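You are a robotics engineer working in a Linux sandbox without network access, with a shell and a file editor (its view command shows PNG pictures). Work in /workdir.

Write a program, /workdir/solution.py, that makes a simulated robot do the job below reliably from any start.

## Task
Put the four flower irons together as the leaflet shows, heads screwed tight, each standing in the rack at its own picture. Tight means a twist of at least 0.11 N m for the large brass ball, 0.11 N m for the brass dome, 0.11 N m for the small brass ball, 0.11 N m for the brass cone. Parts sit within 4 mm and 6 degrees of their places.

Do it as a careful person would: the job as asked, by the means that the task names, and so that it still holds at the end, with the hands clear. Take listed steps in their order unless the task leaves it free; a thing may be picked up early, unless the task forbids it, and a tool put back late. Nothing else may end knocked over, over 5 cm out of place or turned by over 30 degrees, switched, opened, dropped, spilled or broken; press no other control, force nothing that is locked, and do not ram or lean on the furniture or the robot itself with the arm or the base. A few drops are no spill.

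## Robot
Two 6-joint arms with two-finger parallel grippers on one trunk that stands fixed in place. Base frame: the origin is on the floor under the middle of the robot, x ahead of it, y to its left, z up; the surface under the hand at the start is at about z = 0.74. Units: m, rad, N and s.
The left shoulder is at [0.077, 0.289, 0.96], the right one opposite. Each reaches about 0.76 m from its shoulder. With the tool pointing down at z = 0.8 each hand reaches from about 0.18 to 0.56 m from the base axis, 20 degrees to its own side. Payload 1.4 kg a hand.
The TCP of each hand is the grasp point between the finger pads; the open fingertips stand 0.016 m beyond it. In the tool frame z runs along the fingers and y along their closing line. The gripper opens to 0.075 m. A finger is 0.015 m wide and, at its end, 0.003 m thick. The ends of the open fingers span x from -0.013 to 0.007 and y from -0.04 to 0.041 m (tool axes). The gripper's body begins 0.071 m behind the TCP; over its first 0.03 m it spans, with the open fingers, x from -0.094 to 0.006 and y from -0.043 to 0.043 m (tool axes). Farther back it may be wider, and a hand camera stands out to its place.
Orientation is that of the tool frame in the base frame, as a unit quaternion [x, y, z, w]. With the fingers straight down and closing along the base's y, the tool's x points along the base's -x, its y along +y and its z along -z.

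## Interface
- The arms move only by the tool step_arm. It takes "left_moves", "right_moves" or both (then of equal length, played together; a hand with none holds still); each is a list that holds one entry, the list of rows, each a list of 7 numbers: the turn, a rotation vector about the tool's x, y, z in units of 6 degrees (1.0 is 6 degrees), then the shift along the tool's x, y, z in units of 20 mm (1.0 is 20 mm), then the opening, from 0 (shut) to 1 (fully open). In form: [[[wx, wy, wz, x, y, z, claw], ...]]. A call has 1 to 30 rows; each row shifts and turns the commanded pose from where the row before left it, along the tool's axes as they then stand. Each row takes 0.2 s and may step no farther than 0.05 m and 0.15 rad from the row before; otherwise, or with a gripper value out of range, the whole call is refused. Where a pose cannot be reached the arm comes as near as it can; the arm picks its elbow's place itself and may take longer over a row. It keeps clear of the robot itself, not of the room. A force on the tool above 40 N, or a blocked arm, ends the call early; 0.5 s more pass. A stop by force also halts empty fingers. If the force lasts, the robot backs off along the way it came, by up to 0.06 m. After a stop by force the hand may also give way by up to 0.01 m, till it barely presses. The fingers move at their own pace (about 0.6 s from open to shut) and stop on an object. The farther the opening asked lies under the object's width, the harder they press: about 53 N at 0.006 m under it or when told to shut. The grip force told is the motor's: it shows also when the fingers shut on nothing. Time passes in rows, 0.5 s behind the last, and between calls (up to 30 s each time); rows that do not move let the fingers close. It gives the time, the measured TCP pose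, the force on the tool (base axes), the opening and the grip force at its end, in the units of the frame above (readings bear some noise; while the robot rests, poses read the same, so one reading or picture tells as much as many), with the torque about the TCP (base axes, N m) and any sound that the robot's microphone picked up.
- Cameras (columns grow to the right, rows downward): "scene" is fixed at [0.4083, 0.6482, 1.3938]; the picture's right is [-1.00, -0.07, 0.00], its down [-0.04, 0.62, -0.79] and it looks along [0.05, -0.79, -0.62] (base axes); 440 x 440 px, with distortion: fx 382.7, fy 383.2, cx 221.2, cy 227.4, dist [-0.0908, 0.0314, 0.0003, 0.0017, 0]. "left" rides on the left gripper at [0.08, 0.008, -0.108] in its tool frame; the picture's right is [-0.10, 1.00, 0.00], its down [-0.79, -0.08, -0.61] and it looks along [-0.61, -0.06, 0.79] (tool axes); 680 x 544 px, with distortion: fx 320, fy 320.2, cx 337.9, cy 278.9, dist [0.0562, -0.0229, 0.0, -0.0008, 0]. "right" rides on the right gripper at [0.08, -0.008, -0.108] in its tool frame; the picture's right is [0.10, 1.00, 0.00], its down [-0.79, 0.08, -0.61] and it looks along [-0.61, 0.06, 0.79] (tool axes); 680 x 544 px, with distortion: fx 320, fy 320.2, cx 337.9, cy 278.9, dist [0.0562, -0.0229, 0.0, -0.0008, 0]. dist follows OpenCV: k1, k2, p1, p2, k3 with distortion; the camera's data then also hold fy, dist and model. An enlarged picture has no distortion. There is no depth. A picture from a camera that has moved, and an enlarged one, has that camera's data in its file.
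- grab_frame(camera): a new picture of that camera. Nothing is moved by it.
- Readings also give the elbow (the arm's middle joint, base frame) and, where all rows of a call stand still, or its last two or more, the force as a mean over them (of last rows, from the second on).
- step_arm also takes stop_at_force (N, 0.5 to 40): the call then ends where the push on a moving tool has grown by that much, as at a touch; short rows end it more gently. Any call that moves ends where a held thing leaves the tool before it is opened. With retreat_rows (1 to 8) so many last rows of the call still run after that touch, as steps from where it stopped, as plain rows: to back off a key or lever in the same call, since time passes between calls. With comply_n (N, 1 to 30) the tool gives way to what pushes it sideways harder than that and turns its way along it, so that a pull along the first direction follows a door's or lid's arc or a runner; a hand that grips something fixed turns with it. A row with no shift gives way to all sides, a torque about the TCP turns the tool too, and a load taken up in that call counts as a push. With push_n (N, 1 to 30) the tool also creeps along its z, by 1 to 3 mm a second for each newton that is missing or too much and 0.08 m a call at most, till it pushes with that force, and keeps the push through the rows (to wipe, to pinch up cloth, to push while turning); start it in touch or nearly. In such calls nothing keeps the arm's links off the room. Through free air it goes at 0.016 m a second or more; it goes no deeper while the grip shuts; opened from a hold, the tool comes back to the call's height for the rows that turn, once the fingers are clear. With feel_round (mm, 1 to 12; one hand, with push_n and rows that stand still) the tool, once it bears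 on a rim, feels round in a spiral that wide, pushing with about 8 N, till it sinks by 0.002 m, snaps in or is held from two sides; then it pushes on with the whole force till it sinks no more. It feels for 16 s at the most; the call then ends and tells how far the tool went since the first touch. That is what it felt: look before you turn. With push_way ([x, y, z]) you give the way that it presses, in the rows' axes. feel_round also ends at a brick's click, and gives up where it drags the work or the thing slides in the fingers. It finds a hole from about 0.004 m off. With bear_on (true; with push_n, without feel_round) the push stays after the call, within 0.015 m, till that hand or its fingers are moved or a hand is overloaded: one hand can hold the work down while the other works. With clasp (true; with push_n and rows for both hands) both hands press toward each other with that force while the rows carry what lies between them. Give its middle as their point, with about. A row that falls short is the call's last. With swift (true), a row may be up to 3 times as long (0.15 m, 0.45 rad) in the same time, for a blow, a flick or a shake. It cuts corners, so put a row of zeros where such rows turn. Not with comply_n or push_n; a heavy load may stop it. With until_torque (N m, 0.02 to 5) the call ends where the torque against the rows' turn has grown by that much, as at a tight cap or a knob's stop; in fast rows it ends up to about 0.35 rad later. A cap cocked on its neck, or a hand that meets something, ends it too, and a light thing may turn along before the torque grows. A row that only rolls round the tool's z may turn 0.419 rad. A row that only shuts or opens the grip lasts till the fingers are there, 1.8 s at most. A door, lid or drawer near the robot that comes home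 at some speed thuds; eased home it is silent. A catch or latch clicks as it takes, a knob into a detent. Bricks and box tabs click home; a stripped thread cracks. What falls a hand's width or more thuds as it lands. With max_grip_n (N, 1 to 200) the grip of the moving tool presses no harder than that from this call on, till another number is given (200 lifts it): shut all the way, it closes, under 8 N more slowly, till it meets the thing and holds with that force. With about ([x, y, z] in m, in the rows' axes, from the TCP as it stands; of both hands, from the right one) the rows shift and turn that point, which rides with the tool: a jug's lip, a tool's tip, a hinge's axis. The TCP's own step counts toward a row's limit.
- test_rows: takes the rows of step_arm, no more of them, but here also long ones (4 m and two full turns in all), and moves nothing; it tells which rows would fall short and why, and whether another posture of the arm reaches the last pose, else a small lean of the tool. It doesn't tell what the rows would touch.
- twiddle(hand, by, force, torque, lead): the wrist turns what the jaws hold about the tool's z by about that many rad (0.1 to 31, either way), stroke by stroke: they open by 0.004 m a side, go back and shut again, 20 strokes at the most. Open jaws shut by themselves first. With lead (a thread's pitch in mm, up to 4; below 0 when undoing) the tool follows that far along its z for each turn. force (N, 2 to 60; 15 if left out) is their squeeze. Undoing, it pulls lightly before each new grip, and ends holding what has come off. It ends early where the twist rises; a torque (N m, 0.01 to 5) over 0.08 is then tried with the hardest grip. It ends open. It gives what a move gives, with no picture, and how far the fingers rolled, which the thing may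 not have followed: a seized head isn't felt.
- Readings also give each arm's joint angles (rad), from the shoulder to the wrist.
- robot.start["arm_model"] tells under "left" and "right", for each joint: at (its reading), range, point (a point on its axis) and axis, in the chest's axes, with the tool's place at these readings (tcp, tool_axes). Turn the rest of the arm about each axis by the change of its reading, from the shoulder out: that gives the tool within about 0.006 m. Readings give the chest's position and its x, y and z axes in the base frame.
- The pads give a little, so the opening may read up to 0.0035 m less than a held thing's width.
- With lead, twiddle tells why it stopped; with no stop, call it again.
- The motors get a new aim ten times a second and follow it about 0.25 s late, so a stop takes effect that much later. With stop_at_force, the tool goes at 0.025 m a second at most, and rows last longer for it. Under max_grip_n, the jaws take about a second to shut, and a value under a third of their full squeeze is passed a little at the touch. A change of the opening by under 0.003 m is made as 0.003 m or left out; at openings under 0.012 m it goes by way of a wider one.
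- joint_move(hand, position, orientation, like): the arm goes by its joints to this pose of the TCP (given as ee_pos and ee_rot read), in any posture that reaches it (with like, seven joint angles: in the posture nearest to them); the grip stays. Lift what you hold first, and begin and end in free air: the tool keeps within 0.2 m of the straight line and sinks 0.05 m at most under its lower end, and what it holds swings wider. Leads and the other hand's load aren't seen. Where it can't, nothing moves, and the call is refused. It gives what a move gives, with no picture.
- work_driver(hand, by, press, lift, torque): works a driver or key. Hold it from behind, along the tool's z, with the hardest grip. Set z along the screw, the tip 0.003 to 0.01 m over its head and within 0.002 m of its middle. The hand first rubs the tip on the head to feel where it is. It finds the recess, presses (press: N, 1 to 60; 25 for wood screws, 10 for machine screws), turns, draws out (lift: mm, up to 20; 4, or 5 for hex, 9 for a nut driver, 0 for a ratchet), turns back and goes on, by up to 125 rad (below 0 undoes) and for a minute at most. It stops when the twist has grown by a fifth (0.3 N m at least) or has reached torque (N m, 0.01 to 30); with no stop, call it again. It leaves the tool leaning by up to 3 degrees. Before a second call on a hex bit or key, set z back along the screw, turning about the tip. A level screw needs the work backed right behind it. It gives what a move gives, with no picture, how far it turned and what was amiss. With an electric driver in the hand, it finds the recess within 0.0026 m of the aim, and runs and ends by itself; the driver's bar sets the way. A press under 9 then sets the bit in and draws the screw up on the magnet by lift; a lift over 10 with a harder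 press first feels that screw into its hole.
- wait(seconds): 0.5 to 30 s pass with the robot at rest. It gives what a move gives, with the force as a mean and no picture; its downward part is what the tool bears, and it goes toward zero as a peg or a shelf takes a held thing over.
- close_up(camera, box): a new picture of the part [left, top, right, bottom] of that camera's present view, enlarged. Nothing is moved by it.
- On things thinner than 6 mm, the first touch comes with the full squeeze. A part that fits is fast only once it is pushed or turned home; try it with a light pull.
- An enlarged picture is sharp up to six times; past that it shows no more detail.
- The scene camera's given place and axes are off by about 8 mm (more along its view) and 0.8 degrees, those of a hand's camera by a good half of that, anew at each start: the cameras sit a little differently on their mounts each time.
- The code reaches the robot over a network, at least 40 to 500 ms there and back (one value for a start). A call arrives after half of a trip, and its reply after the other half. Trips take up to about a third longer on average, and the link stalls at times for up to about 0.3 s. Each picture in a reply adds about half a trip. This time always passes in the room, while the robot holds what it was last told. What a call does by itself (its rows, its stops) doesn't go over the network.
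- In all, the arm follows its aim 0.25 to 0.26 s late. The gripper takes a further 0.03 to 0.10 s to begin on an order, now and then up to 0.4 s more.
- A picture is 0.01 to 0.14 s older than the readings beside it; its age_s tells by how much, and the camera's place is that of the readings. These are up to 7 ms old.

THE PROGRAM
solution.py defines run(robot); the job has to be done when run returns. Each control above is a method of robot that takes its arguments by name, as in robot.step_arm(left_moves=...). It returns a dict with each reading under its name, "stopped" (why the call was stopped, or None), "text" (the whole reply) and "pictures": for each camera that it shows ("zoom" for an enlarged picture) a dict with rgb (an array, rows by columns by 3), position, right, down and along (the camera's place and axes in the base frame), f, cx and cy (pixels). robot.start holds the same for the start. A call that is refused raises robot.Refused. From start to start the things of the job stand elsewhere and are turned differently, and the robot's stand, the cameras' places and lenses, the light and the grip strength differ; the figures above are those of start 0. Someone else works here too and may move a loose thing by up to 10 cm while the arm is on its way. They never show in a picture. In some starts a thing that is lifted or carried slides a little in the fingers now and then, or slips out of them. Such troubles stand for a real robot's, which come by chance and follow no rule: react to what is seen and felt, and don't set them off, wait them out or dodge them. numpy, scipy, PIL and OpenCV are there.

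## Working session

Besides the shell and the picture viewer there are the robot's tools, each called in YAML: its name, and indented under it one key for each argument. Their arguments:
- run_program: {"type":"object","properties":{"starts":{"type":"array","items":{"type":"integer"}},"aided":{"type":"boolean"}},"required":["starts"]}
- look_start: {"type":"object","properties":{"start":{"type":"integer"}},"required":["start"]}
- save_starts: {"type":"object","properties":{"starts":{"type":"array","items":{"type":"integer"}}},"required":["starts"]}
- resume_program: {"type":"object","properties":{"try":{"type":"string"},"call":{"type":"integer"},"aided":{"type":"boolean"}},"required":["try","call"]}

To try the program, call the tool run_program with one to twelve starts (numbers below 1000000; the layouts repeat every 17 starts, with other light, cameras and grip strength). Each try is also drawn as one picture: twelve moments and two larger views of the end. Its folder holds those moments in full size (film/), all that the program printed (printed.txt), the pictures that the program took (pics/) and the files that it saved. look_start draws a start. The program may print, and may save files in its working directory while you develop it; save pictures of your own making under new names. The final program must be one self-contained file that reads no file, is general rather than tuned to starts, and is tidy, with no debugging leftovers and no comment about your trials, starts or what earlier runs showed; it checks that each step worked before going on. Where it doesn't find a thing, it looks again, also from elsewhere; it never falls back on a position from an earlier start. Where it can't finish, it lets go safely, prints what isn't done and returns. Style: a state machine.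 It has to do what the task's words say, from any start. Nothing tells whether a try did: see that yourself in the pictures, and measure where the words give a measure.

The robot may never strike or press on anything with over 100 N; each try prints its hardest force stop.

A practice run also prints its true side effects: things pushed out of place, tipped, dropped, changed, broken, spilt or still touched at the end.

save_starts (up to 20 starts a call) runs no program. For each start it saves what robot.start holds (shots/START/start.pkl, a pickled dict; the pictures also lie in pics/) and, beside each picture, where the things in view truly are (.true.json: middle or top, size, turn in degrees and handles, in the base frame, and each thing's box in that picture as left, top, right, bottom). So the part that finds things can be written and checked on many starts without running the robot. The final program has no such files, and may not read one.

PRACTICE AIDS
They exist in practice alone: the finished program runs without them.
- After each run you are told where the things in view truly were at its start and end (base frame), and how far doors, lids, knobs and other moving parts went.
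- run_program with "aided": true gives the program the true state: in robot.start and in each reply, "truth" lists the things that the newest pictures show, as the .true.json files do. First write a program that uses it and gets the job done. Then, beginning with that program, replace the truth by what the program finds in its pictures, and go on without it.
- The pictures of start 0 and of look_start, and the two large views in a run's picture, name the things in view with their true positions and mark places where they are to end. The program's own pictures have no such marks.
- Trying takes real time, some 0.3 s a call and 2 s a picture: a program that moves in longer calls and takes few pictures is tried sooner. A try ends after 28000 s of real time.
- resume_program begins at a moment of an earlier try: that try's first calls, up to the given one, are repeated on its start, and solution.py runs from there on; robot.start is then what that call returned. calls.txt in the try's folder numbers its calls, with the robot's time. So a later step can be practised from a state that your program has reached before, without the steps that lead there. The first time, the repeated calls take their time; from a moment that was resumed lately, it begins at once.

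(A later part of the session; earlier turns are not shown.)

```bash
cd /workdir && ls && ls src dev runs && wc -l src/*.py dev/*.py && cat src/a_geometry.py
```

```text
dev
m1.png
m2.png
pics
runs
shots
show_truth.py
solution.py
src
start0
dev:
__pycache__
colours.py
errfit.py
errfit2.py
kin.py
lib.py
mont.py
ortho.py
pnp0.py
reach.py
sfm.py
src.py
t_cal.py
t_rack.py

runs:
002_start10
003_start14
004_start0
005_start0
006_start0
006_start5

src:
a_geometry.py
b_vision.py
d_calibration.py
  196 src/a_geometry.py
  398 src/b_vision.py
   92 src/d_calibration.py
   21 dev/colours.py
   44 dev/errfit.py
   35 dev/errfit2.py
   31 dev/kin.py
   72 dev/lib.py
   13 dev/mont.py
   17 dev/ortho.py
   20 dev/pnp0.py
   18 dev/reach.py
   70 dev/sfm.py
   19 dev/src.py
   20 dev/t_cal.py
   14 dev/t_rack.py
 1080 total
import cv2
import numpy as np
from scipy.spatial.transform import Rotation

MM = 0.001
DEG = np.pi / 180
EX, EY, UP = np.eye(3)
TABLE_Z = 0.74
HANDS = ("left", "right")


# ---------------------------------------------------------------- geometry

def unit(v):
    v = np.asarray(v, float)
    return v / np.maximum(np.linalg.norm(v, axis=-1, keepdims=True), 1e-12)


def norm(v):
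    return float(np.linalg.norm(v))


def flat(v):
    return np.array([v[0], v[1], 0.0])


def heading(v):
    return float(np.arctan2(v[1], v[0]))


def wrap(angle):
    return (angle + np.pi) % (2 * np.pi) - np.pi


def angle_between(a, b):
    return float(np.arccos(np.clip(unit(a) @ unit(b), -1, 1)))


def rot(vector):
    return cv2.Rodrigues(np.asarray(vector, float))[0]


def rotvec(matrix):
    return Rotation.from_matrix(matrix).as_rotvec()


def turning(a, b):
    """The smallest rotation that takes direction a to direction b."""
    axis = np.cross(unit(a), unit(b))
    if norm(axis) < 1e-9:
        axis = np.cross(a, EX if abs(a[0]) < 0.9 else EY)
    return rot(unit(axis) * angle_between(a, b))


class Pose:
    """A rigid placement, or an array of them: axes R (as columns) and origin p."""

    def __init__(self, R=None, p=(0, 0, 0)):
        self.R = np.eye(3) if R is None else np.asarray(R, float)
        self.p = np.asarray(p, float)

    def __matmul__(self, other):
        return Pose(self.R @ other.R, (self.R @ other.p[..., None])[..., 0] + self.p)

    def __getitem__(self, pick):
        return Pose(self.R[pick], self.p[pick])

    @property
    def axis(self):
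        return self.R[..., 2]

    def inv(self):
        back = np.swapaxes(self.R, -1, -2)
        return Pose(back, -(back @ self.p[..., None])[..., 0])

    def at(self, points):
        return np.asarray(points, float) @ self.R.T + self.p

    def local(self, points):
        return (np.asarray(points, float) - self.p) @ self.R

    def shifted(self, shift):
        return Pose(self.R, self.p + shift)

    def turned(self, R, about):
        return Pose(R, about - R @ about) @ self

    def nudged(self, twist):
        """Moved by a twist: a shift, then a rotation vector about the origin."""
        return Pose(rot(twist[3:]) @ self.R, self.p + twist[:3])

    def minus(self, other):
        return np.r_[self.p - other.p, rotvec(self.R @ other.R.T)]

    def towards(self, other, share):
        return self.nudged(other.minus(self) * share)


def stack(poses):
    return Pose([pose.R for pose in poses], [pose.p for pose in poses])


def spin(axis, angle):
    """Rotations about the x, y or z axis (0, 1, 2) by an array of angles."""
    i, j = (axis + 1) % 3, (axis + 2) % 3
    R = np.zeros(np.shape(angle) + (3, 3))
    R[..., axis, axis] = 1
    R[..., i, i] = R[..., j, j] = np.cos(angle)
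    R[..., j, i], R[..., i, j] = np.sin(angle), -np.sin(angle)
    return R


def along(point, axis):
    """The pose of a round part with its foot at point and its z along axis."""
    return Pose(turning(UP, axis), point)


def hand_axes(azimuth, pitch, roll=0.0):
    """Tool axes: pointing down, pitched outward, turned to azimuth, rolled."""
    return spin(2, azimuth) @ spin(1, np.pi - pitch) @ spin(2, roll)


# ---------------------------------------------------------------- kinematics

class Chain:
    """One arm's kinematics in closed form, with both arms' joint angles in the same sense."""

    def __init__(self, model, chest):
        point = np.array(model["point"]) + chest
        self.sign = np.array([model["axis"][0][2], 1, 1, 1, model["axis"][0][2], model["axis"][0][2]])
        self.zero = np.array([0, 0, 0, 0, np.pi / 2, 0])
        self.low, self.high = np.sort([self.angles(ends) for ends in np.array(model["range"]).T], axis=0)
        self.base = np.r_[point[0, :2], point[1, 2]]
        self.lead = norm(point[1] - self.base)
        self.upper, self.fore = norm(point[3] - point[1]), norm(point[4] - point[3])
        q = self.angles(model["at"])
        self.bend = np.arccos((point[4, 2] - point[3, 2]) / self.fore) - q[1] - q[2]
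        hand = spin(2, q[0]) @ spin(1, q[1] + q[2] + q[3]) @ UP
        self.neck = (point[5] - point[4]) @ hand
        self.tip = np.array(model["tool_axes"]) @ (model["tcp"] + chest - point[4] - self.neck * hand)

    def angles(self, reading):
        return self.sign * (np.asarray(reading, float)[[0, 1, 3, 4, 5, 6]] - self.zero)

    def frames(self, q):
        """The tool's pose, and a point on each joint's axis and that axis."""
        q = np.moveaxis(np.asarray(q, float), -1, 0)
        plane = spin(2, q[0])
        out, side, up = plane[..., 0], plane[..., 1], plane[..., 2]

        def link(length, angle):
            return length * (out * np.sin(angle)[..., None] + up * np.cos(angle)[..., None])

        shoulder = self.base + self.lead * out
        elbow = shoulder + link(self.upper, q[1])
        wrist = elbow + link(self.fore, q[1] + q[2] + self.bend)
        centre = wrist + link(self.neck, q[1] + q[2] + q[3])
        pitched = plane @ spin(1, q[1] + q[2] + q[3])
        R = pitched @ spin(0, q[4]) @ spin(2, q[5])
        points = np.stack([self.base + 0 * out, shoulder, elbow, wrist, centre, centre], -2)
        axes = np.stack([up, side, side, side, pitched[..., 0], R[..., 2]], -2)
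        return Pose(R, centre + R @ self.tip), points, axes

    def pose(self, q):
        return self.frames(q)[0]

    def solve(self, pose):
        """Joint angles for tool poses, and the room left to the nearest limit (rad; under 0: none)."""
        centre = pose.p - pose.R @ self.tip - self.base
        azimuth = np.arctan2(centre[..., 1], centre[..., 0])
        R = spin(2, -azimuth) @ pose.R
        pitch = np.arctan2(R[..., 0, 2], R[..., 2, 2]) % (2 * np.pi)
        yaw = -np.arcsin(np.clip(R[..., 1, 2], -1, 1))
        roll = np.arctan2(R[..., 1, 0], R[..., 1, 1])
        out = np.hypot(centre[..., 0], centre[..., 1]) - self.lead - self.neck * np.sin(pitch)
        up = centre[..., 2] - self.neck * np.cos(pitch)
        reach = np.hypot(out, up)
        cosine = (reach ** 2 - self.upper ** 2 - self.fore ** 2) / (2 * self.upper * self.fore)
        knee = np.arccos(np.clip(cosine, -1, 1))
        lift = np.arctan2(out, up) - np.arctan2(self.fore * np.sin(knee), self.upper + self.fore * np.cos(knee))
        q = np.stack([azimuth, lift, knee - self.bend, wrap(pitch - lift - knee + self.bend), yaw, roll], -1)
        room = np.minimum(q - self.low, self.high - q).min(-1)
        return q, np.minimum(room, 12 * (self.upper + self.fore - 0.004 - reach))

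    def twists(self, q, about):
        """How a point that rides on the tool shifts and turns with each joint."""
        _, points, axes = self.frames(q)
        return np.r_[np.cross(axes, about - points).T, axes.T]

    def loads(self, q):
        """Rough moments of the arm's own weight about its joints (N m)."""
        tool, points, axes = self.frames(q)
        lumps = [(1.2, (points[1] + points[2]) / 2), (0.9, (points[2] + points[3]) / 2), (0.4, points[4]),
                 (0.35, points[5]), (0.6, tool.at([-0.035, 0, -0.09]))]
        return np.array([sum(9.81 * mass * np.cross(UP, place - points[j]) @ axes[j]
                             for mass, place in lumps[max(j - 1, 0):]) for j in range(6)])
```

```bash
cd /workdir && cat src/b_vision.py src/d_calibration.py
```

```text
# ---------------------------------------------------------------- pictures

BINS = 16


def log_colours(rgb, blur):
    """Log brightness, red against blue, and green against both."""
    r, g, b = cv2.split(np.log(cv2.GaussianBlur(rgb.astype(np.float32), (0, 0), blur) + 4))
    return cv2.merge([(r + g + b) / 3, r - b, g - (r + b) / 2])


def sample(image, uv, border=cv2.BORDER_REPLICATE):
    uv = np.asarray(uv, np.float32)
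    if uv.ndim == 2:
        return sample(image, uv[:, None], border)[:, 0]
    return cv2.remap(image, uv[..., 0], uv[..., 1], cv2.INTER_LINEAR, borderMode=border)


class Picture:
    """An undistorted picture with its camera, colours taken against the table's tint."""

    def __init__(self, data, tint, box=None):
        rgb = np.ascontiguousarray(data["rgb"])
        self.f, self.centre = float(data["f"]), np.array([data["cx"], data["cy"]], float)
        if "dist" in data:
            lens = np.array([[self.f, 0, data["cx"]], [0, data["fy"], data["cy"]], [0, 0, 1]])
            ideal = np.array([[self.f, 0, data["cx"]], [0, self.f, data["cy"]], [0, 0, 1]])
            maps = cv2.initUndistortRectifyMap(lens, np.array(data["dist"], float), None, ideal,
                                               rgb.shape[1::-1], cv2.CV_32FC1)
            rgb = cv2.remap(rgb, *maps, cv2.INTER_LINEAR, borderMode=cv2.BORDER_REPLICATE)
        axes = np.array([data["right"], data["down"], data["along"]], float).T
        self.told = Pose(Rotation.from_matrix(axes).as_matrix(), data["position"])
        self.pose = self.told
        self.rgb = rgb
        self.size = np.array(rgb.shape[1::-1])
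        self.colours = log_colours(rgb, 0.9) - np.float32([0, *tint])
        self.hidden = np.zeros(rgb.shape[:2], np.uint8)
        self._stuff, self._fields, self._edges = {}, {}, None

    def project(self, points):
        local = self.pose.local(points)
        return local[..., :2] / np.maximum(local[..., 2:], 1e-3) * self.f + self.centre

    def rays(self, uv):
        xy = (np.asarray(uv, float) - self.centre) / self.f
        return unit(np.concatenate([xy, np.ones_like(xy[..., :1])], -1) @ self.pose.R.T)

    def on_level(self, uv, z):
        ray = self.rays(uv)
        return self.pose.p + ray * (z - self.pose.p[2]) / np.minimum(ray[..., 2:], -1e-3)

    def shows(self, points, margin=3):
        """Which points lie in the picture and are not behind the hand."""
        uv = self.project(points)
        inside = np.all((uv > margin) & (uv < self.size - 1 - margin), -1)
        col, row = np.moveaxis(np.clip(uv, 0, self.size - 1).astype(int), -1, 0)
        return inside & (self.pose.local(points)[..., 2] > 0.02) & (self.hidden[row, col] == 0)

    def stuff(self, name):
        """How well each pixel's colour fits a material, from 0 to 1."""
        if name not in self._stuff:
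            _, warm, green = cv2.split(cv2.GaussianBlur(self.colours, (0, 0), 1.2))
            yellow = green - 0.05 * warm

            def above(value, low, high):
                return np.clip((value - low) / (high - low), 0, 1)

            not_leaf = above(-green + 0.3 * warm, -0.12, -0.04)
            self._stuff[name] = {
                "wood": lambda: above(warm, 0.15, 0.32) * above(-yellow, -0.10, -0.06) * above(yellow, -0.12, -0.06),
                "brass": lambda: above(warm, 0.25, 0.45) * above(yellow, 0.04, 0.075) * not_leaf,
                "warm": lambda: above(warm, 0.15, 0.32) * above(yellow, -0.12, -0.06) * not_leaf,
                "grey": lambda: above(-warm, -0.40, -0.22),
                "any": lambda: np.ones_like(warm),
            }[name]().astype(np.float32)
        return self._stuff[name]

    def edges(self):
        """Edge pixels: their places, normals and strengths."""
        if self._edges is None:
            image = cv2.GaussianBlur(self.colours, (0, 0), 0.7) * np.float32([1, 0.8, 1.5])
            gx, gy = (cv2.Sobel(image, -1, *order, scale=0.125) for order in ((1, 0), (0, 1)))
            xx, yy, xy = (gx * gx).sum(2), (gy * gy).sum(2), (gx * gy).sum(2)
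            strength = np.sqrt((xx + yy + np.hypot(xx - yy, 2 * xy)) / 2)
            self.grain = max(float(np.percentile(strength, 35)), 0.002)
            rows, cols = np.nonzero(strength > 2.6 * self.grain)
            turn = np.arctan2(2 * xy[rows, cols], (xx - yy)[rows, cols]) / 2
            uv, normal = np.c_[cols, rows], np.c_[np.cos(turn), np.sin(turn)]
            pad = np.pad(strength, 1)

            def beside(sign):
                col, row = np.rint(uv + 1 + sign * normal).astype(int).T
                return pad[row, col]

            here = strength[rows, cols]
            ridge = (here >= beside(1)) & (here >= beside(-1))
            self._edges = uv[ridge], normal[ridge], here[ridge]
        return self._edges

    def field(self, material):
        """For each direction of the outward normal, the distance to a material's nearest edge."""
        if material not in self._fields:
            uv, normal, _ = self.edges()
            uv, normal = np.r_[uv, uv], np.r_[normal, -normal]
            inner = np.clip(np.rint(uv - 3 * normal), 0, self.size - 1).astype(int)
            keep = self.stuff(material)[inner[:, 1], inner[:, 0]] > 0.5
            uv, turn = uv[keep], np.arctan2(normal[keep, 1], normal[keep, 0])
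            layers = []
            for k in range(BINS):
                free = np.ones(self.hidden.shape, np.uint8)
                col, row = uv[np.abs(wrap(turn - 2 * np.pi * k / BINS)) < 20 * DEG].T
                free[row, col] = 0
                layers.append(np.minimum(cv2.distanceTransform(free, cv2.DIST_L2, 3), 250).astype(np.uint8))
            self._fields[material] = np.array(layers)
        return self._fields[material]


# ---------------------------------------------------------------- shapes

class Outline:
    """Edge points of a shape as a camera sees them, each with a normal across its sight line."""

    def __init__(self, points, normals, material, contrast=0, weight=1.0):
        count = len(points)
        self.points, self.normals = np.reshape(points, (count, 3)), np.reshape(normals, (count, 3))
        self.material = np.broadcast_to(material, count)
        self.contrast = np.broadcast_to(contrast, count)
        self.weight = np.broadcast_to(weight, count)

    def parts(self):
        return self.points, self.normals, self.material, self.contrast, self.weight

    def __len__(self):
        return len(self.points)

    def __getitem__(self, pick):
        return Outline(*(part[pick] for part in self.parts()))

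    def __add__(self, other):
        return Outline(*(np.concatenate(pair) for pair in zip(self.parts(), other.parts())))

    def placed(self, pose):
        return Outline(pose.at(self.points), self.normals @ pose.R.T, *self.parts()[2:])


def crease(points, tangents, outward, eye, *looks):
    """The outline of a sharp edge, its normals turned to the outward side."""
    normals = unit(np.cross(points - eye, tangents))
    flip = np.where((normals * outward).sum(-1, keepdims=True) < 0, -1, 1)
    return Outline(points, normals * flip, *looks)


def circle(centre, radius, eye, step, side, *looks):
    turn = np.linspace(0, 2 * np.pi, max(12, int(2 * np.pi * radius / step)), endpoint=False)
    radial = np.c_[np.cos(turn), np.sin(turn), 0 * turn]
    return crease(centre + radius * radial, np.cross(UP, radial), side * radial, eye, *looks)


def segment(a, b, outward, eye, step, *looks):
    a, b = np.asarray(a, float), np.asarray(b, float)
    share = np.linspace(0, 1, max(2, int(norm(b - a) / step)) + 2)[1:-1, None]
    return crease(a + share * (b - a), unit(b - a), np.asarray(outward, float), eye, *looks)


def arc(centre, width, height, start, end):
    """Profile points (radius, height) on an ellipse, by angle from its lowest point."""
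    turn = np.linspace(start, end, 25) * DEG
    return list(zip(width * np.sin(turn), centre - height * np.cos(turn)))


class Turned:
    """A round part, given by its profile (radius, height; mm) and the rims that show as edges."""

    def __init__(self, profile, rims, material, bore=None):
        self.profile = np.array(profile, float) * MM
        self.rims = np.array(rims, float) * MM
        self.material, self.bore = material, bore
        self.length, self.radius = self.profile[:, 1].max(), self.profile[:, 0].max()
        self.middle = UP * self.length / 2
        run = np.r_[0, np.cumsum(np.linalg.norm(np.diff(self.profile, axis=0), axis=1))]
        stations = np.arange(0.1 * MM, run[-1], 0.25 * MM)
        self.r, self.s = (np.interp(stations, run, column) for column in self.profile.T)
        slope = unit(np.diff(self.profile, axis=0))[np.searchsorted(run, stations) - 1]
        self.nr, self.ns = slope[:, 1], -slope[:, 0]

    def radius_at(self, s):
        return np.interp(s, self.profile[:, 1], self.profile[:, 0], left=-1, right=-1)

    def material_at(self, s):
        return np.full(len(s), self.material)

    def covers(self, points, eye, start=0.8 * MM):
        """Which points (in the part's frame) the part hides from the eye."""
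        far = np.linalg.norm(points - self.middle, axis=1)
        near = np.maximum(far - np.hypot(self.length / 2, self.radius), start)
        share = np.linspace(0, 1, 40) ** 1.5
        reach = near[:, None] + share * (far + np.hypot(self.length / 2, self.radius) - near)[:, None]
        probes = points[:, None] + unit(eye - points)[:, None] * reach[..., None]
        depth = self.radius_at(probes[..., 2]) - np.hypot(probes[..., 0], probes[..., 1])
        return (depth > 0.1 * MM).any(1)

    def outline(self, eye, step):
        out, bearing = max(np.hypot(eye[0], eye[1]), 1e-6), heading(eye)
        lean = self.nr * self.r - self.ns * (eye[2] - self.s)
        ring = np.linspace(0, np.pi, 40)
        facing = self.nr[:, None] * out * np.cos(ring) - lean[:, None]
        smooth = (self.nr[1:] * self.nr[:-1] + self.ns[1:] * self.ns[:-1]) > 0.95
        rows, cols = np.nonzero((facing[1:] * facing[:-1] < 0) & smooth[:, None])
        grazed = np.flatnonzero(np.abs(lean) < np.abs(self.nr) * out)
        turn = np.r_[np.arccos(lean[grazed] / (self.nr[grazed] * out)), ring[cols]]
        rows = np.tile(np.r_[grazed, rows], 2)
        turn = bearing + np.r_[turn, -turn]
        radial = np.c_[np.cos(turn), np.sin(turn), 0 * turn]
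        points = radial * self.r[rows, None] + UP * self.s[rows, None]
        normals = radial * self.nr[rows, None] + UP * self.ns[rows, None]
        sight = unit(points - eye)
        normals = unit(normals - sight * (normals * sight).sum(1, keepdims=True))
        edge = Outline(points, normals, self.material_at(points[:, 2]))
        for radius, height in self.rims:
            rim = circle(UP * height, radius, eye, step / 2, 1, self.material_at(np.array([height]))[0])
            inward = self.covers(rim.points + 0.5 * MM * rim.normals, eye, 0)
            inward |= self.covers(rim.points + 0.5 * MM * rim.normals + 0.02 * unit(rim.points - eye), eye)
            edge += Outline(rim.points, rim.normals, rim.material, 0, np.where(inward, 0.4, 1.0))
        sight = unit(self.middle - eye)
        across = unit(np.cross(sight, UP + 1e-3 * EX))
        cells = np.floor((edge.points - eye) @ np.c_[across, np.cross(sight, across)] / step)
        edge = edge[np.unique(np.c_[cells, np.round(edge.normals)], axis=0, return_index=True)[1]]
        edge = edge[~self.covers(edge.points, eye)]
        if self.bore and (eye[2] - self.bore[1] * MM) * (self.bore[1] * MM - self.middle[2]) > 0:
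            edge += circle(UP * self.bore[1] * MM, self.bore[0] * MM, eye, step, -1, self.material, 0, 0.4)
        return edge


class Rack:
    """The rack: x along its row of holes, the pictures on its -y side, z up from the table."""

    HALF, TOP = np.array([0.145, 0.030]), 0.048
    PLATE_HALF, PLATE_TOP = np.array([0.150, 0.045]), 0.006
    HOLES_X, HOLE_RADIUS = (-0.105, -0.035, 0.035, 0.105), 0.012
    middle, radius = UP * 0.03, 0.15

    def covers(self, points, eye, start=1.5 * MM):
        way = unit(eye - points)
        way[np.abs(way) < 1e-9] = 1e-9
        low = (np.r_[-self.HALF, self.PLATE_TOP] + 0.3 * MM - points) / way
        high = (np.r_[self.HALF, self.TOP] - 0.3 * MM - points) / way
        enter, leave = np.minimum(low, high).max(1), np.maximum(low, high).min(1)
        return (leave > enter) & (leave > start)

    def outline(self, eye, step):
        edge = Outline(np.zeros((0, 3)), np.zeros((0, 3)), "wood")
        for x in self.HOLES_X:
            edge += circle(np.array([x, 0, self.TOP]), self.HOLE_RADIUS, eye, step * 0.6, -1, "wood", -1)
        for out in (EX, EY, -EX, -EY):
            side = np.cross(UP, out)
            for half, top, foot, looks in ((self.HALF, self.TOP, self.PLATE_TOP, ("wood", 0)),
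                                           (self.PLATE_HALF, self.PLATE_TOP, 0, ("grey", 1))):
                a, b = (out - side) * np.r_[half, 0], (out + side) * np.r_[half, 0]
                if (eye - a) @ out < 0:
                    edge += segment(a + UP * top, b + UP * top, out, eye, step, *looks)
                elif out @ EX or foot == 0:
                    edge += segment(a + UP * foot, b + UP * foot, out - UP, eye, step, *looks)
                if foot and ((eye - b) @ out < 0) != ((eye - b) @ side < 0):
                    edge += segment(b + UP * foot, b + UP * top, out + side, eye, step, *looks)
        return edge[~self.covers(edge.points, eye)]


# ---------------------------------------------------------------- fitting shapes to pictures

def spread(shift, turn, axes=np.eye(3)):
    """A pose's covariance from its standard errors along and about the given axes."""
    both = np.kron(np.eye(2), axes)
    return both @ np.diag(np.r_[np.broadcast_to(shift, 3), np.broadcast_to(turn, 3)] ** 2) @ both.T


class Sight:
    """A shape's outline in one picture, and how it moves there when the shape's pose changes."""

    def __init__(self, picture, shape, pose, pivot, in_front, spacing=5):
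        eye = picture.pose.p
        step = max(spacing * norm(pose.at(shape.middle) - eye) / picture.f, shape.radius / 60)
        edge = shape.outline(pose.local(eye), step).placed(pose)
        self.whole = max(edge.weight.sum(), 1)
        edge = edge[picture.shows(edge.points)]
        for other, place in in_front:
            for rim in (-1.0 * MM, 1.0 * MM):
                edge = edge[~other.covers(place.local(edge.points + rim * edge.normals), place.local(eye))]
        self.picture, self.edge = picture, edge
        local = picture.pose.local(edge.points)
        self.uv = picture.project(edge.points)
        self.normal = unit((edge.normals @ picture.pose.R)[:, :2])
        lens = np.zeros((len(edge), 2, 3))
        lens[:, 0, 0] = lens[:, 1, 1] = 1
        lens[:, :, 2] = -local[:, :2] / local[:, 2:]
        lens = (lens * picture.f / local[:, 2, None, None]) @ picture.pose.R.T
        self.flow = np.concatenate([lens, np.cross((edge.points - pivot)[:, None], lens)], 2)
        self.slope = np.einsum("na,nak->nk", self.normal, self.flow)

    def match(self, twists, blur):
        """How well the outline meets the picture's edges after each twist."""
        uv = self.uv + np.einsum("nak,mk->mna", self.flow, twists, optimize=True)
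        col, row = np.moveaxis(np.clip(uv + 0.5, 0, self.picture.size - 1).astype(int), -1, 0)
        layer = np.rint(np.arctan2(self.normal[:, 1], self.normal[:, 0]) * BINS / 2 / np.pi).astype(int) % BINS
        worth = np.exp(-0.5 * (np.arange(256) / blur) ** 2)
        total = np.zeros(len(twists))
        for material in set(self.edge.material):
            pick = self.edge.material == material
            gaps = self.picture.field(material)[layer[pick], row[:, pick], col[:, pick]]
            total += worth[gaps] @ self.edge.weight[pick]
        return total

    def offsets(self, reach):
        """How far along its normal each point's edge lies (pixels), and whether one was found."""
        picture, count = self.picture, len(self.uv)
        picture.edges()
        span = np.arange(-reach - 1.5, reach + 1.6, 0.5)
        line = self.uv[:, None] + span[:, None] * self.normal[:, None]
        tangent = self.normal[:, None, ::-1] * [1, -1]
        colours = sum(sample(picture.colours, line + k * tangent) for k in (-1.5, 0, 1.5)) / 3
        light = np.exp(colours[..., :1] + np.stack([colours[..., 1] / 2, colours[..., 2], -colours[..., 1] / 2], -1))
        change = (light[:, 4:] - light[:, :-4]) / (2 * light.mean((1, 2)))[:, None, None]
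        grey = change.mean(2)
        strength = np.sqrt(grey ** 2 + 4 * change.var(2))
        left, here, right = strength[:, :-2], strength[:, 1:-1], strength[:, 2:]
        place = span[3:-3] + 0.25 * (left - right) / np.minimum(left - 2 * here + right, -1e-9)
        good = (here >= left) & (here > right) & (here > 1.6 * picture.grain)
        good &= self.edge.contrast[:, None] * grey[:, 1:-1] >= 0
        for material in set(self.edge.material):
            pick = self.edge.material == material
            inner = line[pick, 3:-3] - 3 * self.normal[pick, None]
            good[pick] &= sample(picture.stuff(material), inner) > 0.4
        merit = good * np.sqrt(here) * np.exp(-0.5 * (span[3:-3] / (0.6 * reach)) ** 2)
        best = merit.argmax(1)
        return np.clip(place[np.arange(count), best], -reach, reach), good.any(1)


class Fit:
    """Where a shape was found, how surely, and how much of its outline bears that out."""

    def __init__(self, pose, information, support, seen):
        self.pose, self.information, self.support, self.seen = pose, information, support, seen


def search(sights, covariance, tries=1500):
    """The twist, within the given uncertainty, that best lays the outlines on the edges."""
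    random = np.random.default_rng(0)
    values, vectors = np.linalg.eigh(covariance)
    root = vectors * np.sqrt(np.maximum(values, 0))
    flow = np.concatenate([sight.flow for sight in sights]) @ root
    gains, modes = np.linalg.eigh(np.einsum("nak,nal->kl", flow, flow) / len(flow))
    root, gains = root @ modes, np.sqrt(np.maximum(gains, 1e-12))
    total = sum(sight.edge.weight.sum() for sight in sights)
    blur = np.clip(gains.max() / 4, 1.5, 8)
    guesses = np.r_[np.zeros((1, 6)), 1.3 * random.normal(size=(tries, 6))]
    while True:
        merit = sum(sight.match(guesses @ root.T, blur) for sight in sights) / total
        merit -= 0.004 * (guesses ** 2).sum(1)
        best = guesses[np.argsort(-merit)[:24]]
        if blur <= 1.0:
            return root @ best[0]
        jitter = np.minimum(0.8 * blur / gains, 0.6) * random.normal(size=(600, 6))
        guesses = np.r_[best, np.tile(best, (25, 1)) + jitter * random.uniform(0.2, 1, (600, 1))]
        blur *= 0.75


def fit(shape, guess, covariance, pictures, in_front=(), tries=1500):
    """Fit a shape to pictures, starting from a guess whose covariance is about the shape's middle."""
    centre = Pose(p=shape.middle)
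    prior = pose = guess @ centre
    stiffness = np.linalg.inv(covariance + 1e-12 * np.eye(6))

    def look(spacing):
        sights = [Sight(picture, shape, pose @ centre.inv(), pose.p, in_front, spacing) for picture in pictures]
        return [sight for sight in sights if len(sight.edge) >= 8]

    if tries and look(8):
        pose = pose.nudged(search(look(8), covariance, tries))
    result = Fit(guess, np.zeros((6, 6)), 0.0, 0.0)
    for reach in (6, 5, 4, 3, 3):
        sights = look(4)
        if not sights:
            break
        gap, found = (np.concatenate(part) for part in zip(*(sight.offsets(reach) for sight in sights)))
        slope = np.concatenate([sight.slope for sight in sights])
        weight = np.concatenate([sight.edge.weight for sight in sights])
        twist = np.zeros(6)
        for _ in range(4):
            miss = gap - slope @ twist
            trust = found * weight / (1 + (miss / (0.3 * reach)) ** 2) * min(1, 40 / len(gap))
            information = (slope.T * trust) @ slope / 0.6 ** 2
            pull = (slope.T * trust) @ gap / 0.6 ** 2 - stiffness @ pose.minus(prior)
            twist = np.linalg.solve(information + stiffness, pull)
        pose = pose.nudged(twist)
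        support = weight @ (found & (np.abs(gap - slope @ twist) < 1.5)) / weight.sum()
        result = Fit(pose @ centre.inv(), information, support, weight.sum() / sum(s.whole for s in sights))
    return result


# ---------------------------------------------------------------- calibration

class Errors:
    """How an arm truly lies against its readings: joint offsets, sag, and the camera's mount."""

    SIZE = 16
    PRIOR = np.r_[np.full(6, 1.5 * DEG), np.full(3, 4 * MM), np.full(3, 1.2 * DEG),
                  0.1 * DEG, 0.2 * DEG, 0.5 * DEG, 0.6 * DEG]

    def __init__(self, chain):
        self.chain = chain
        self.values = np.zeros(self.SIZE)

    def offsets(self, q):
        return self.values[:6] + np.r_[0, self.values[12:], 0] * self.chain.loads(q)

    def mount(self):
        return Pose(rot(self.values[9:12]), self.values[6:9])

    def correction(self, q):
        """Takes a pose that is told at the joint readings q to the true one."""
        return self.chain.pose(q + self.offsets(q)) @ self.mount() @ self.chain.pose(q).inv()

    def slopes(self, q, about):
        """How a point that rides on the camera shifts and turns with each value."""
        true = q + self.offsets(q)
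        joints, tool = self.chain.twists(true, about), self.chain.pose(true)
        shift = np.r_[tool.R, np.zeros((3, 3))]
        turn = np.r_[np.cross(tool.R.T, about - tool.p).T, tool.R]
        return np.c_[joints, shift, turn, (joints * self.chain.loads(q))[:, 1:5]]


class Calibration:
    """Finds both arms' errors and the rack's place from all the hand cameras' views of the rack."""

    def __init__(self, errors):
        self.errors = errors
        self.racks, self.views = [], []
        self.covariance = np.diag(np.tile(Errors.PRIOR, 2) ** 2)

    def rack(self, index=-1):
        x, y, z, yaw = self.racks[index]
        return Pose(spin(2, yaw), [x, y, z])

    def new_rack(self, pose):
        """Begin with the rack at another place; earlier views keep the place that they saw."""
        self.racks.append(np.r_[pose.p[:2], TABLE_Z, heading(pose.R[:, 0])])

    def add(self, picture, found):
        eye = np.kron(np.eye(2), picture.pose.R)
        doubt = np.linalg.inv(found.information + np.eye(6)) + spread(0.4 * MM, 0.1 * DEG)
        seen = picture.pose.inv() @ found.pose @ Pose(p=Rack.middle)
        self.views.append((picture.hand, picture.joints, picture.told @ seen, len(self.racks) - 1,
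                           eye.T @ np.linalg.inv(doubt) @ eye, picture.told.R))
        self.solve()

    def solve(self):
        size = 2 * Errors.SIZE
        for _ in range(3):
            weights = np.r_[np.tile(Errors.PRIOR, 2), np.tile([0.3, 0.3, 2 * MM, 1], len(self.racks))] ** -2.0
            drift = np.concatenate([self.errors[hand].values for hand in HANDS]
                                   + [[0, 0, rack[2] - TABLE_Z, 0] for rack in self.racks])
            normal, pull = np.diag(weights), -weights * drift
            for hand, q, told, index, information, eye in self.views:
                correction = self.errors[hand].correction(q)
                seen = correction @ told
                miss = seen.minus(self.rack(index) @ Pose(p=Rack.middle))
                slope = np.zeros((6, len(pull)))
                first = HANDS.index(hand) * Errors.SIZE
                slope[:, first:first + Errors.SIZE] = self.errors[hand].slopes(q, seen.p)
                slope[[0, 1, 2, 5], size + 4 * index + np.arange(4)] = -1
                axes = np.kron(np.eye(2), correction.R @ eye)
                information = axes @ information @ axes.T
                if len(self.views) > 8:
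                    information = information / (1 + miss @ information @ miss / 40)
                normal += slope.T @ information @ slope
                pull -= slope.T @ information @ miss
            self.covariance = np.linalg.inv(normal)
            step = self.covariance @ pull
            for k, hand in enumerate(HANDS):
                self.errors[hand].values = self.errors[hand].values + step[k * Errors.SIZE:(k + 1) * Errors.SIZE]
            self.racks = list(self.racks + step[size:].reshape(-1, 4))

    def doubt(self, picture):
        """The covariance of the rack's pose as this picture is expected to show it."""
        slope = np.zeros((6, len(self.covariance)))
        first = HANDS.index(picture.hand) * Errors.SIZE
        slope[:, first:first + Errors.SIZE] = self.errors[picture.hand].slopes(picture.joints, self.rack().at(Rack.middle))
        slope[[0, 1, 2, 5], np.arange(-4, 0)] = -1
        return slope @ self.covariance @ slope.T + spread(1 * MM, 0.3 * DEG)
```

```bash
cd /workdir && cat dev/lib.py dev/src.py dev/mont.py solution.py show_truth.py
```

```text
import numpy as np, cv2, pickle, time, sys
from scipy.spatial.transform import Rotation as Rot
from kin import *
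np.set_printoptions(precision=4,suppress=True,linewidth=200)
D=np.diag([-1.,1,-1])
def pose(az,pitch,roll=0):
    return rv([0,0,np.radians(az)])@rv([0,-np.radians(pitch),0])@D@rv([0,0,np.radians(roll)])
def logv(R): return Rot.from_matrix(R).as_rotvec()
class Bot:
    def __init__(s,robot):
        s.r=robot; s.last=dict(robot.start); s.log=[]; s.f=open('log.txt','w')
        am=robot.start.get('arm_model') or pickle.load(open('/workdir/shots/0/start.pkl','rb'))['arm_model']
        s.K={h:Kin(am[h]) for h in ('left','right')}; s.am=am
        s.cmd={h:s.read(h) for h in ('left','right')}
        s.grip={h:min(1,s.last[h+'_grip_width']/0.075) for h in ('left','right')}
        for h in s.grip:
            if s.last[h+'_gripper_force']>5: s.grip[h]=0
        s.truth=robot.start.get('truth'); s.n=0
    def say(s,*a): print(*a,file=s.f,flush=True)
    def read(s,h): return np.array(s.last[h+'_ee_pos']),Rot.from_quat(s.last[h+'_ee_rot']).as_matrix()
    def q(s,h): return np.array(s.last[h+'_joint angles'])[J]
    def call(s,name,**k):
        r=getattr(s.r,name)(**k); s.n+=1
        s.last.update({k:v for k,v in r.items() if k not in('pictures',)})
        if r.get('truth'): s.truth=r['truth']
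        rec={k:v for k,v in s.last.items() if k not in('pictures','arm_model')}
        rec['pictures']={c:{k:v for k,v in p.items() if k!='rgb'} for c,p in r.get('pictures',{}).items()}
        rec['call']=name; rec['args']=k; rec['n']=s.n; rec['cmd']=dict(s.cmd)
        s.log.append(rec); 
        return r
    def save(s): pickle.dump({'log':s.log,'am':s.am},open('log.pkl','wb'))
    def rows(s,h,p,R,g=None,step=0.03,ang=0.12,n=None):
        p0,R0=s.cmd[h]; w=logv(R0.T@R)
        if g is None: g=s.grip[h]
        n=n or int(max(1,np.ceil(np.linalg.norm(p-p0)/step),np.ceil(np.linalg.norm(w)/ang)))
        out=[]
        for i in range(n):
            Ri=R0@rv(w*i/n)
            out.append([*(w/n/np.radians(6)),*(Ri.T@(p-p0)/n/0.02),g])
        return [[float(x) for x in r] for r in out]
    def move(s,h,p,R=None,g=None,still=0,step=0.03,ang=0.12,n=None,**k):
        p=np.array(p,float); R=s.cmd[h][1] if R is None else R
        rows=s.rows(h,p,R,g,step,ang,n); s.grip[h]=rows[0][6]
        rows+= [[0,0,0,0,0,0,s.grip[h]]]*still
        s.cmd[h]=(p,R)
        for i in range(0,len(rows),30):
            r=s.call('step_arm',**{h+'_moves':[rows[i:i+30]]},**k)
            if r['stopped']:
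                s.cmd[h]=s.read(h); break
        s.rep(h,r); return r
    def jmove(s,h,p,R,like=None):
        p=np.array(p,float); k={}
        if like is not None: k['like']=[float(x) for x in np.insert(like,2,0)]
        r=s.call('joint_move',hand=h,position=p.tolist(),orientation=Rot.from_matrix(R).as_quat().tolist(),**k)
        s.cmd[h]=(p,R); s.rep(h,r); return r
    def rep(s,h,r):
        p,R=s.read(h); pc,Rc=s.cmd[h]
        extra=[l for l in r['text'].split('\n') if not l.startswith(('left_','right_','chest','time_s','left joints','right joints'))]
        s.say(s.n,'t',s.last['time_s'],h,p,'e',np.round((p-pc)*1000,1),np.round(np.degrees(logv(R@Rc.T)),1),'F',s.last[h+'_force'],'T',s.last[h+'_torque'],'w',s.last[h+'_grip_width'],s.last[h+'_gripper_force'],extra)
    def hand(s,h,g,**k):
        s.grip[h]=g
        r=s.call('step_arm',**{h+'_moves':[[[0,0,0,0,0,0,g]]]},**k); s.rep(h,r); return r
    def grab(s,c):
        r=s.call('grab_frame',camera=c); return r['pictures'][c]
    def zoom(s,c,box):
        r=s.call('close_up',camera=c,box=[float(b) for b in box]); return r['pictures']['zoom']
    def things(s,name): return [t for t in s.truth if t['name']==name]
def proj(c,X,R=None,p=None):
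    if R is None: R=np.array([c['right'],c['down'],c['along']]).T; p=np.array(c['position'])
    K=np.array([[c['f'],0,c['cx']],[0,c.get('fy',c['f']),c['cy']],[0,0,1.]])
    Y=(np.atleast_2d(X)-p)@R
    return cv2.projectPoints(Y,np.zeros(3),np.zeros(3),K,np.array(c.get('dist',[0]*5),float))[0].reshape(-1,2)
import glob,sys,json,pickle
def text(upto='z'): return ''.join(open(f).read() for f in sorted(glob.glob('/workdir/src/*.py')) if f.split('/')[-1][0]<=upto)
for f in sorted(glob.glob('/workdir/src/*.py')): exec(compile(open(f).read(),f,'exec'),globals())
np.set_printoptions(precision=4,suppress=True,linewidth=200)
def loadpic(f,tint=(0.17,0.03)):
    d=json.load(open(f[:-3]+'json')); d['rgb']=cv2.imread(f)[...,::-1]; return Picture(d,tint)
def tint_of(f):
    c=log_colours(cv2.imread(f)[...,::-1],1)[440:520,200:480].reshape(-1,3); return np.median(c,0)[1:]+[0.13,0.035]
def overlay(pic,items,crop=None,scale=1,in_front=()):
    im=cv2.resize(np.ascontiguousarray(pic.rgb[...,::-1]),None,fx=scale,fy=scale,interpolation=cv2.INTER_CUBIC); U=[]
    for shape,pose in items:
        s=Sight(pic,shape,pose,pose.p,in_front,4)
        if len(s.uv)==0: continue
        g,ok=s.offsets(3); U.append(s.uv)
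        for u,o,gg in zip(s.uv,ok,g): cv2.circle(im,tuple(int(x) for x in ((u+0.5)*scale-0.5)*16),12,(0,255,0) if o and abs(gg)<1.5 else (0,0,255),-1,cv2.LINE_AA,4)
    if crop and U:
        U=np.vstack(U)*scale; a=np.maximum(U.min(0)-crop,0).astype(int); b=(U.max(0)+crop).astype(int); im=im[a[1]:b[1],a[0]:b[0]]
    return im
from mont import mont
import cv2,sys,numpy as np
def mont(files,cols,out,w=None):
    ims=[]
    for f in files:
        im=cv2.imread(f) if isinstance(f,str) else f
        W=w or 680; H=int(W*0.8)
        s=min(W/im.shape[1],H/im.shape[0]); im=cv2.resize(im,None,fx=s,fy=s,interpolation=cv2.INTER_AREA if s<1 else cv2.INTER_CUBIC)
        c=np.zeros((H,W,3),np.uint8); c[:im.shape[0],:im.shape[1]]=im[:H,:W]
        if isinstance(f,str): cv2.putText(c,f.split('/')[-1][:-4],(4,16),0,0.5,(0,0,255),1)
        ims.append(c)
    while len(ims)%cols: ims.append(ims[0]*0)
    cv2.imwrite(out,np.vstack([np.hstack(ims[i:i+cols]) for i in range(0,len(ims),cols)]))
if __name__=='__main__': mont(sys.argv[3:],int(sys.argv[1]),'/workdir/m1.png',int(sys.argv[2]))
import sys; sys.path.insert(0,'/workdir/dev')
from lib import *
def run(robot):
    b=Bot(robot)
    rng=np.random.default_rng(1)
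    b.jmove('left',[0.25,0.45,0.98],pose(30,0))
    for h,sy in (('right',-0.3),('left',0.3)):
        n=0
        while n<36:
            X=np.array([rng.uniform(0.48,0.62),rng.uniform(-0.15,0.12),0.78])
            az=np.degrees(np.arctan2(X[1]-sy,X[0]-0.06))+rng.uniform(-45,45)
            R=pose(az,rng.uniform(-25,55),rng.uniform(-80,80)*(rng.random()<0.6))
            cam=np.array([0.08,0,-0.108]); d=np.array([-0.42,0,0.91])
            p=X-R@(cam+d*rng.uniform(0.27,0.42))
            if p[2]<0.87 or (p+R@cam)[2]<0.87 or p[0]>0.58 or (p+R@[-0.09,0,-0.08])[0]>0.62 or (p+R@cam)[0]<0.2: continue
            q,e=b.K[h].ik(p,R,b.q(h),0.08)
            if e>1e-3: continue
            try: b.jmove(h,p,R,like=q)
            except robot.Refused as e: b.say('refused',e); continue
            b.call('wait',seconds=0.5); b.grab(h); n+=1
        b.jmove(h,[0.25,sy*1.4,0.98],pose(0,0))
    b.save()
import json,glob,sys
for s in range(17):
    th={}
    for c in ['scene','left','right']:
        for t in json.load(open(f'shots/{s}/pics/000_{c}.true.json'))['things']:
            th[(t['name'],tuple(t['centre']))]=t
    print('---',s)
    for k in sorted(th):
        t=th[k]
        print('  ',t['name'],t['centre'],t['size'],t['yaw'],t['tilt'],t['foot_top_z'], {k:v for k,v in t.items() if k not in('name','centre','size','yaw','tilt','foot_top_z','box')})
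```

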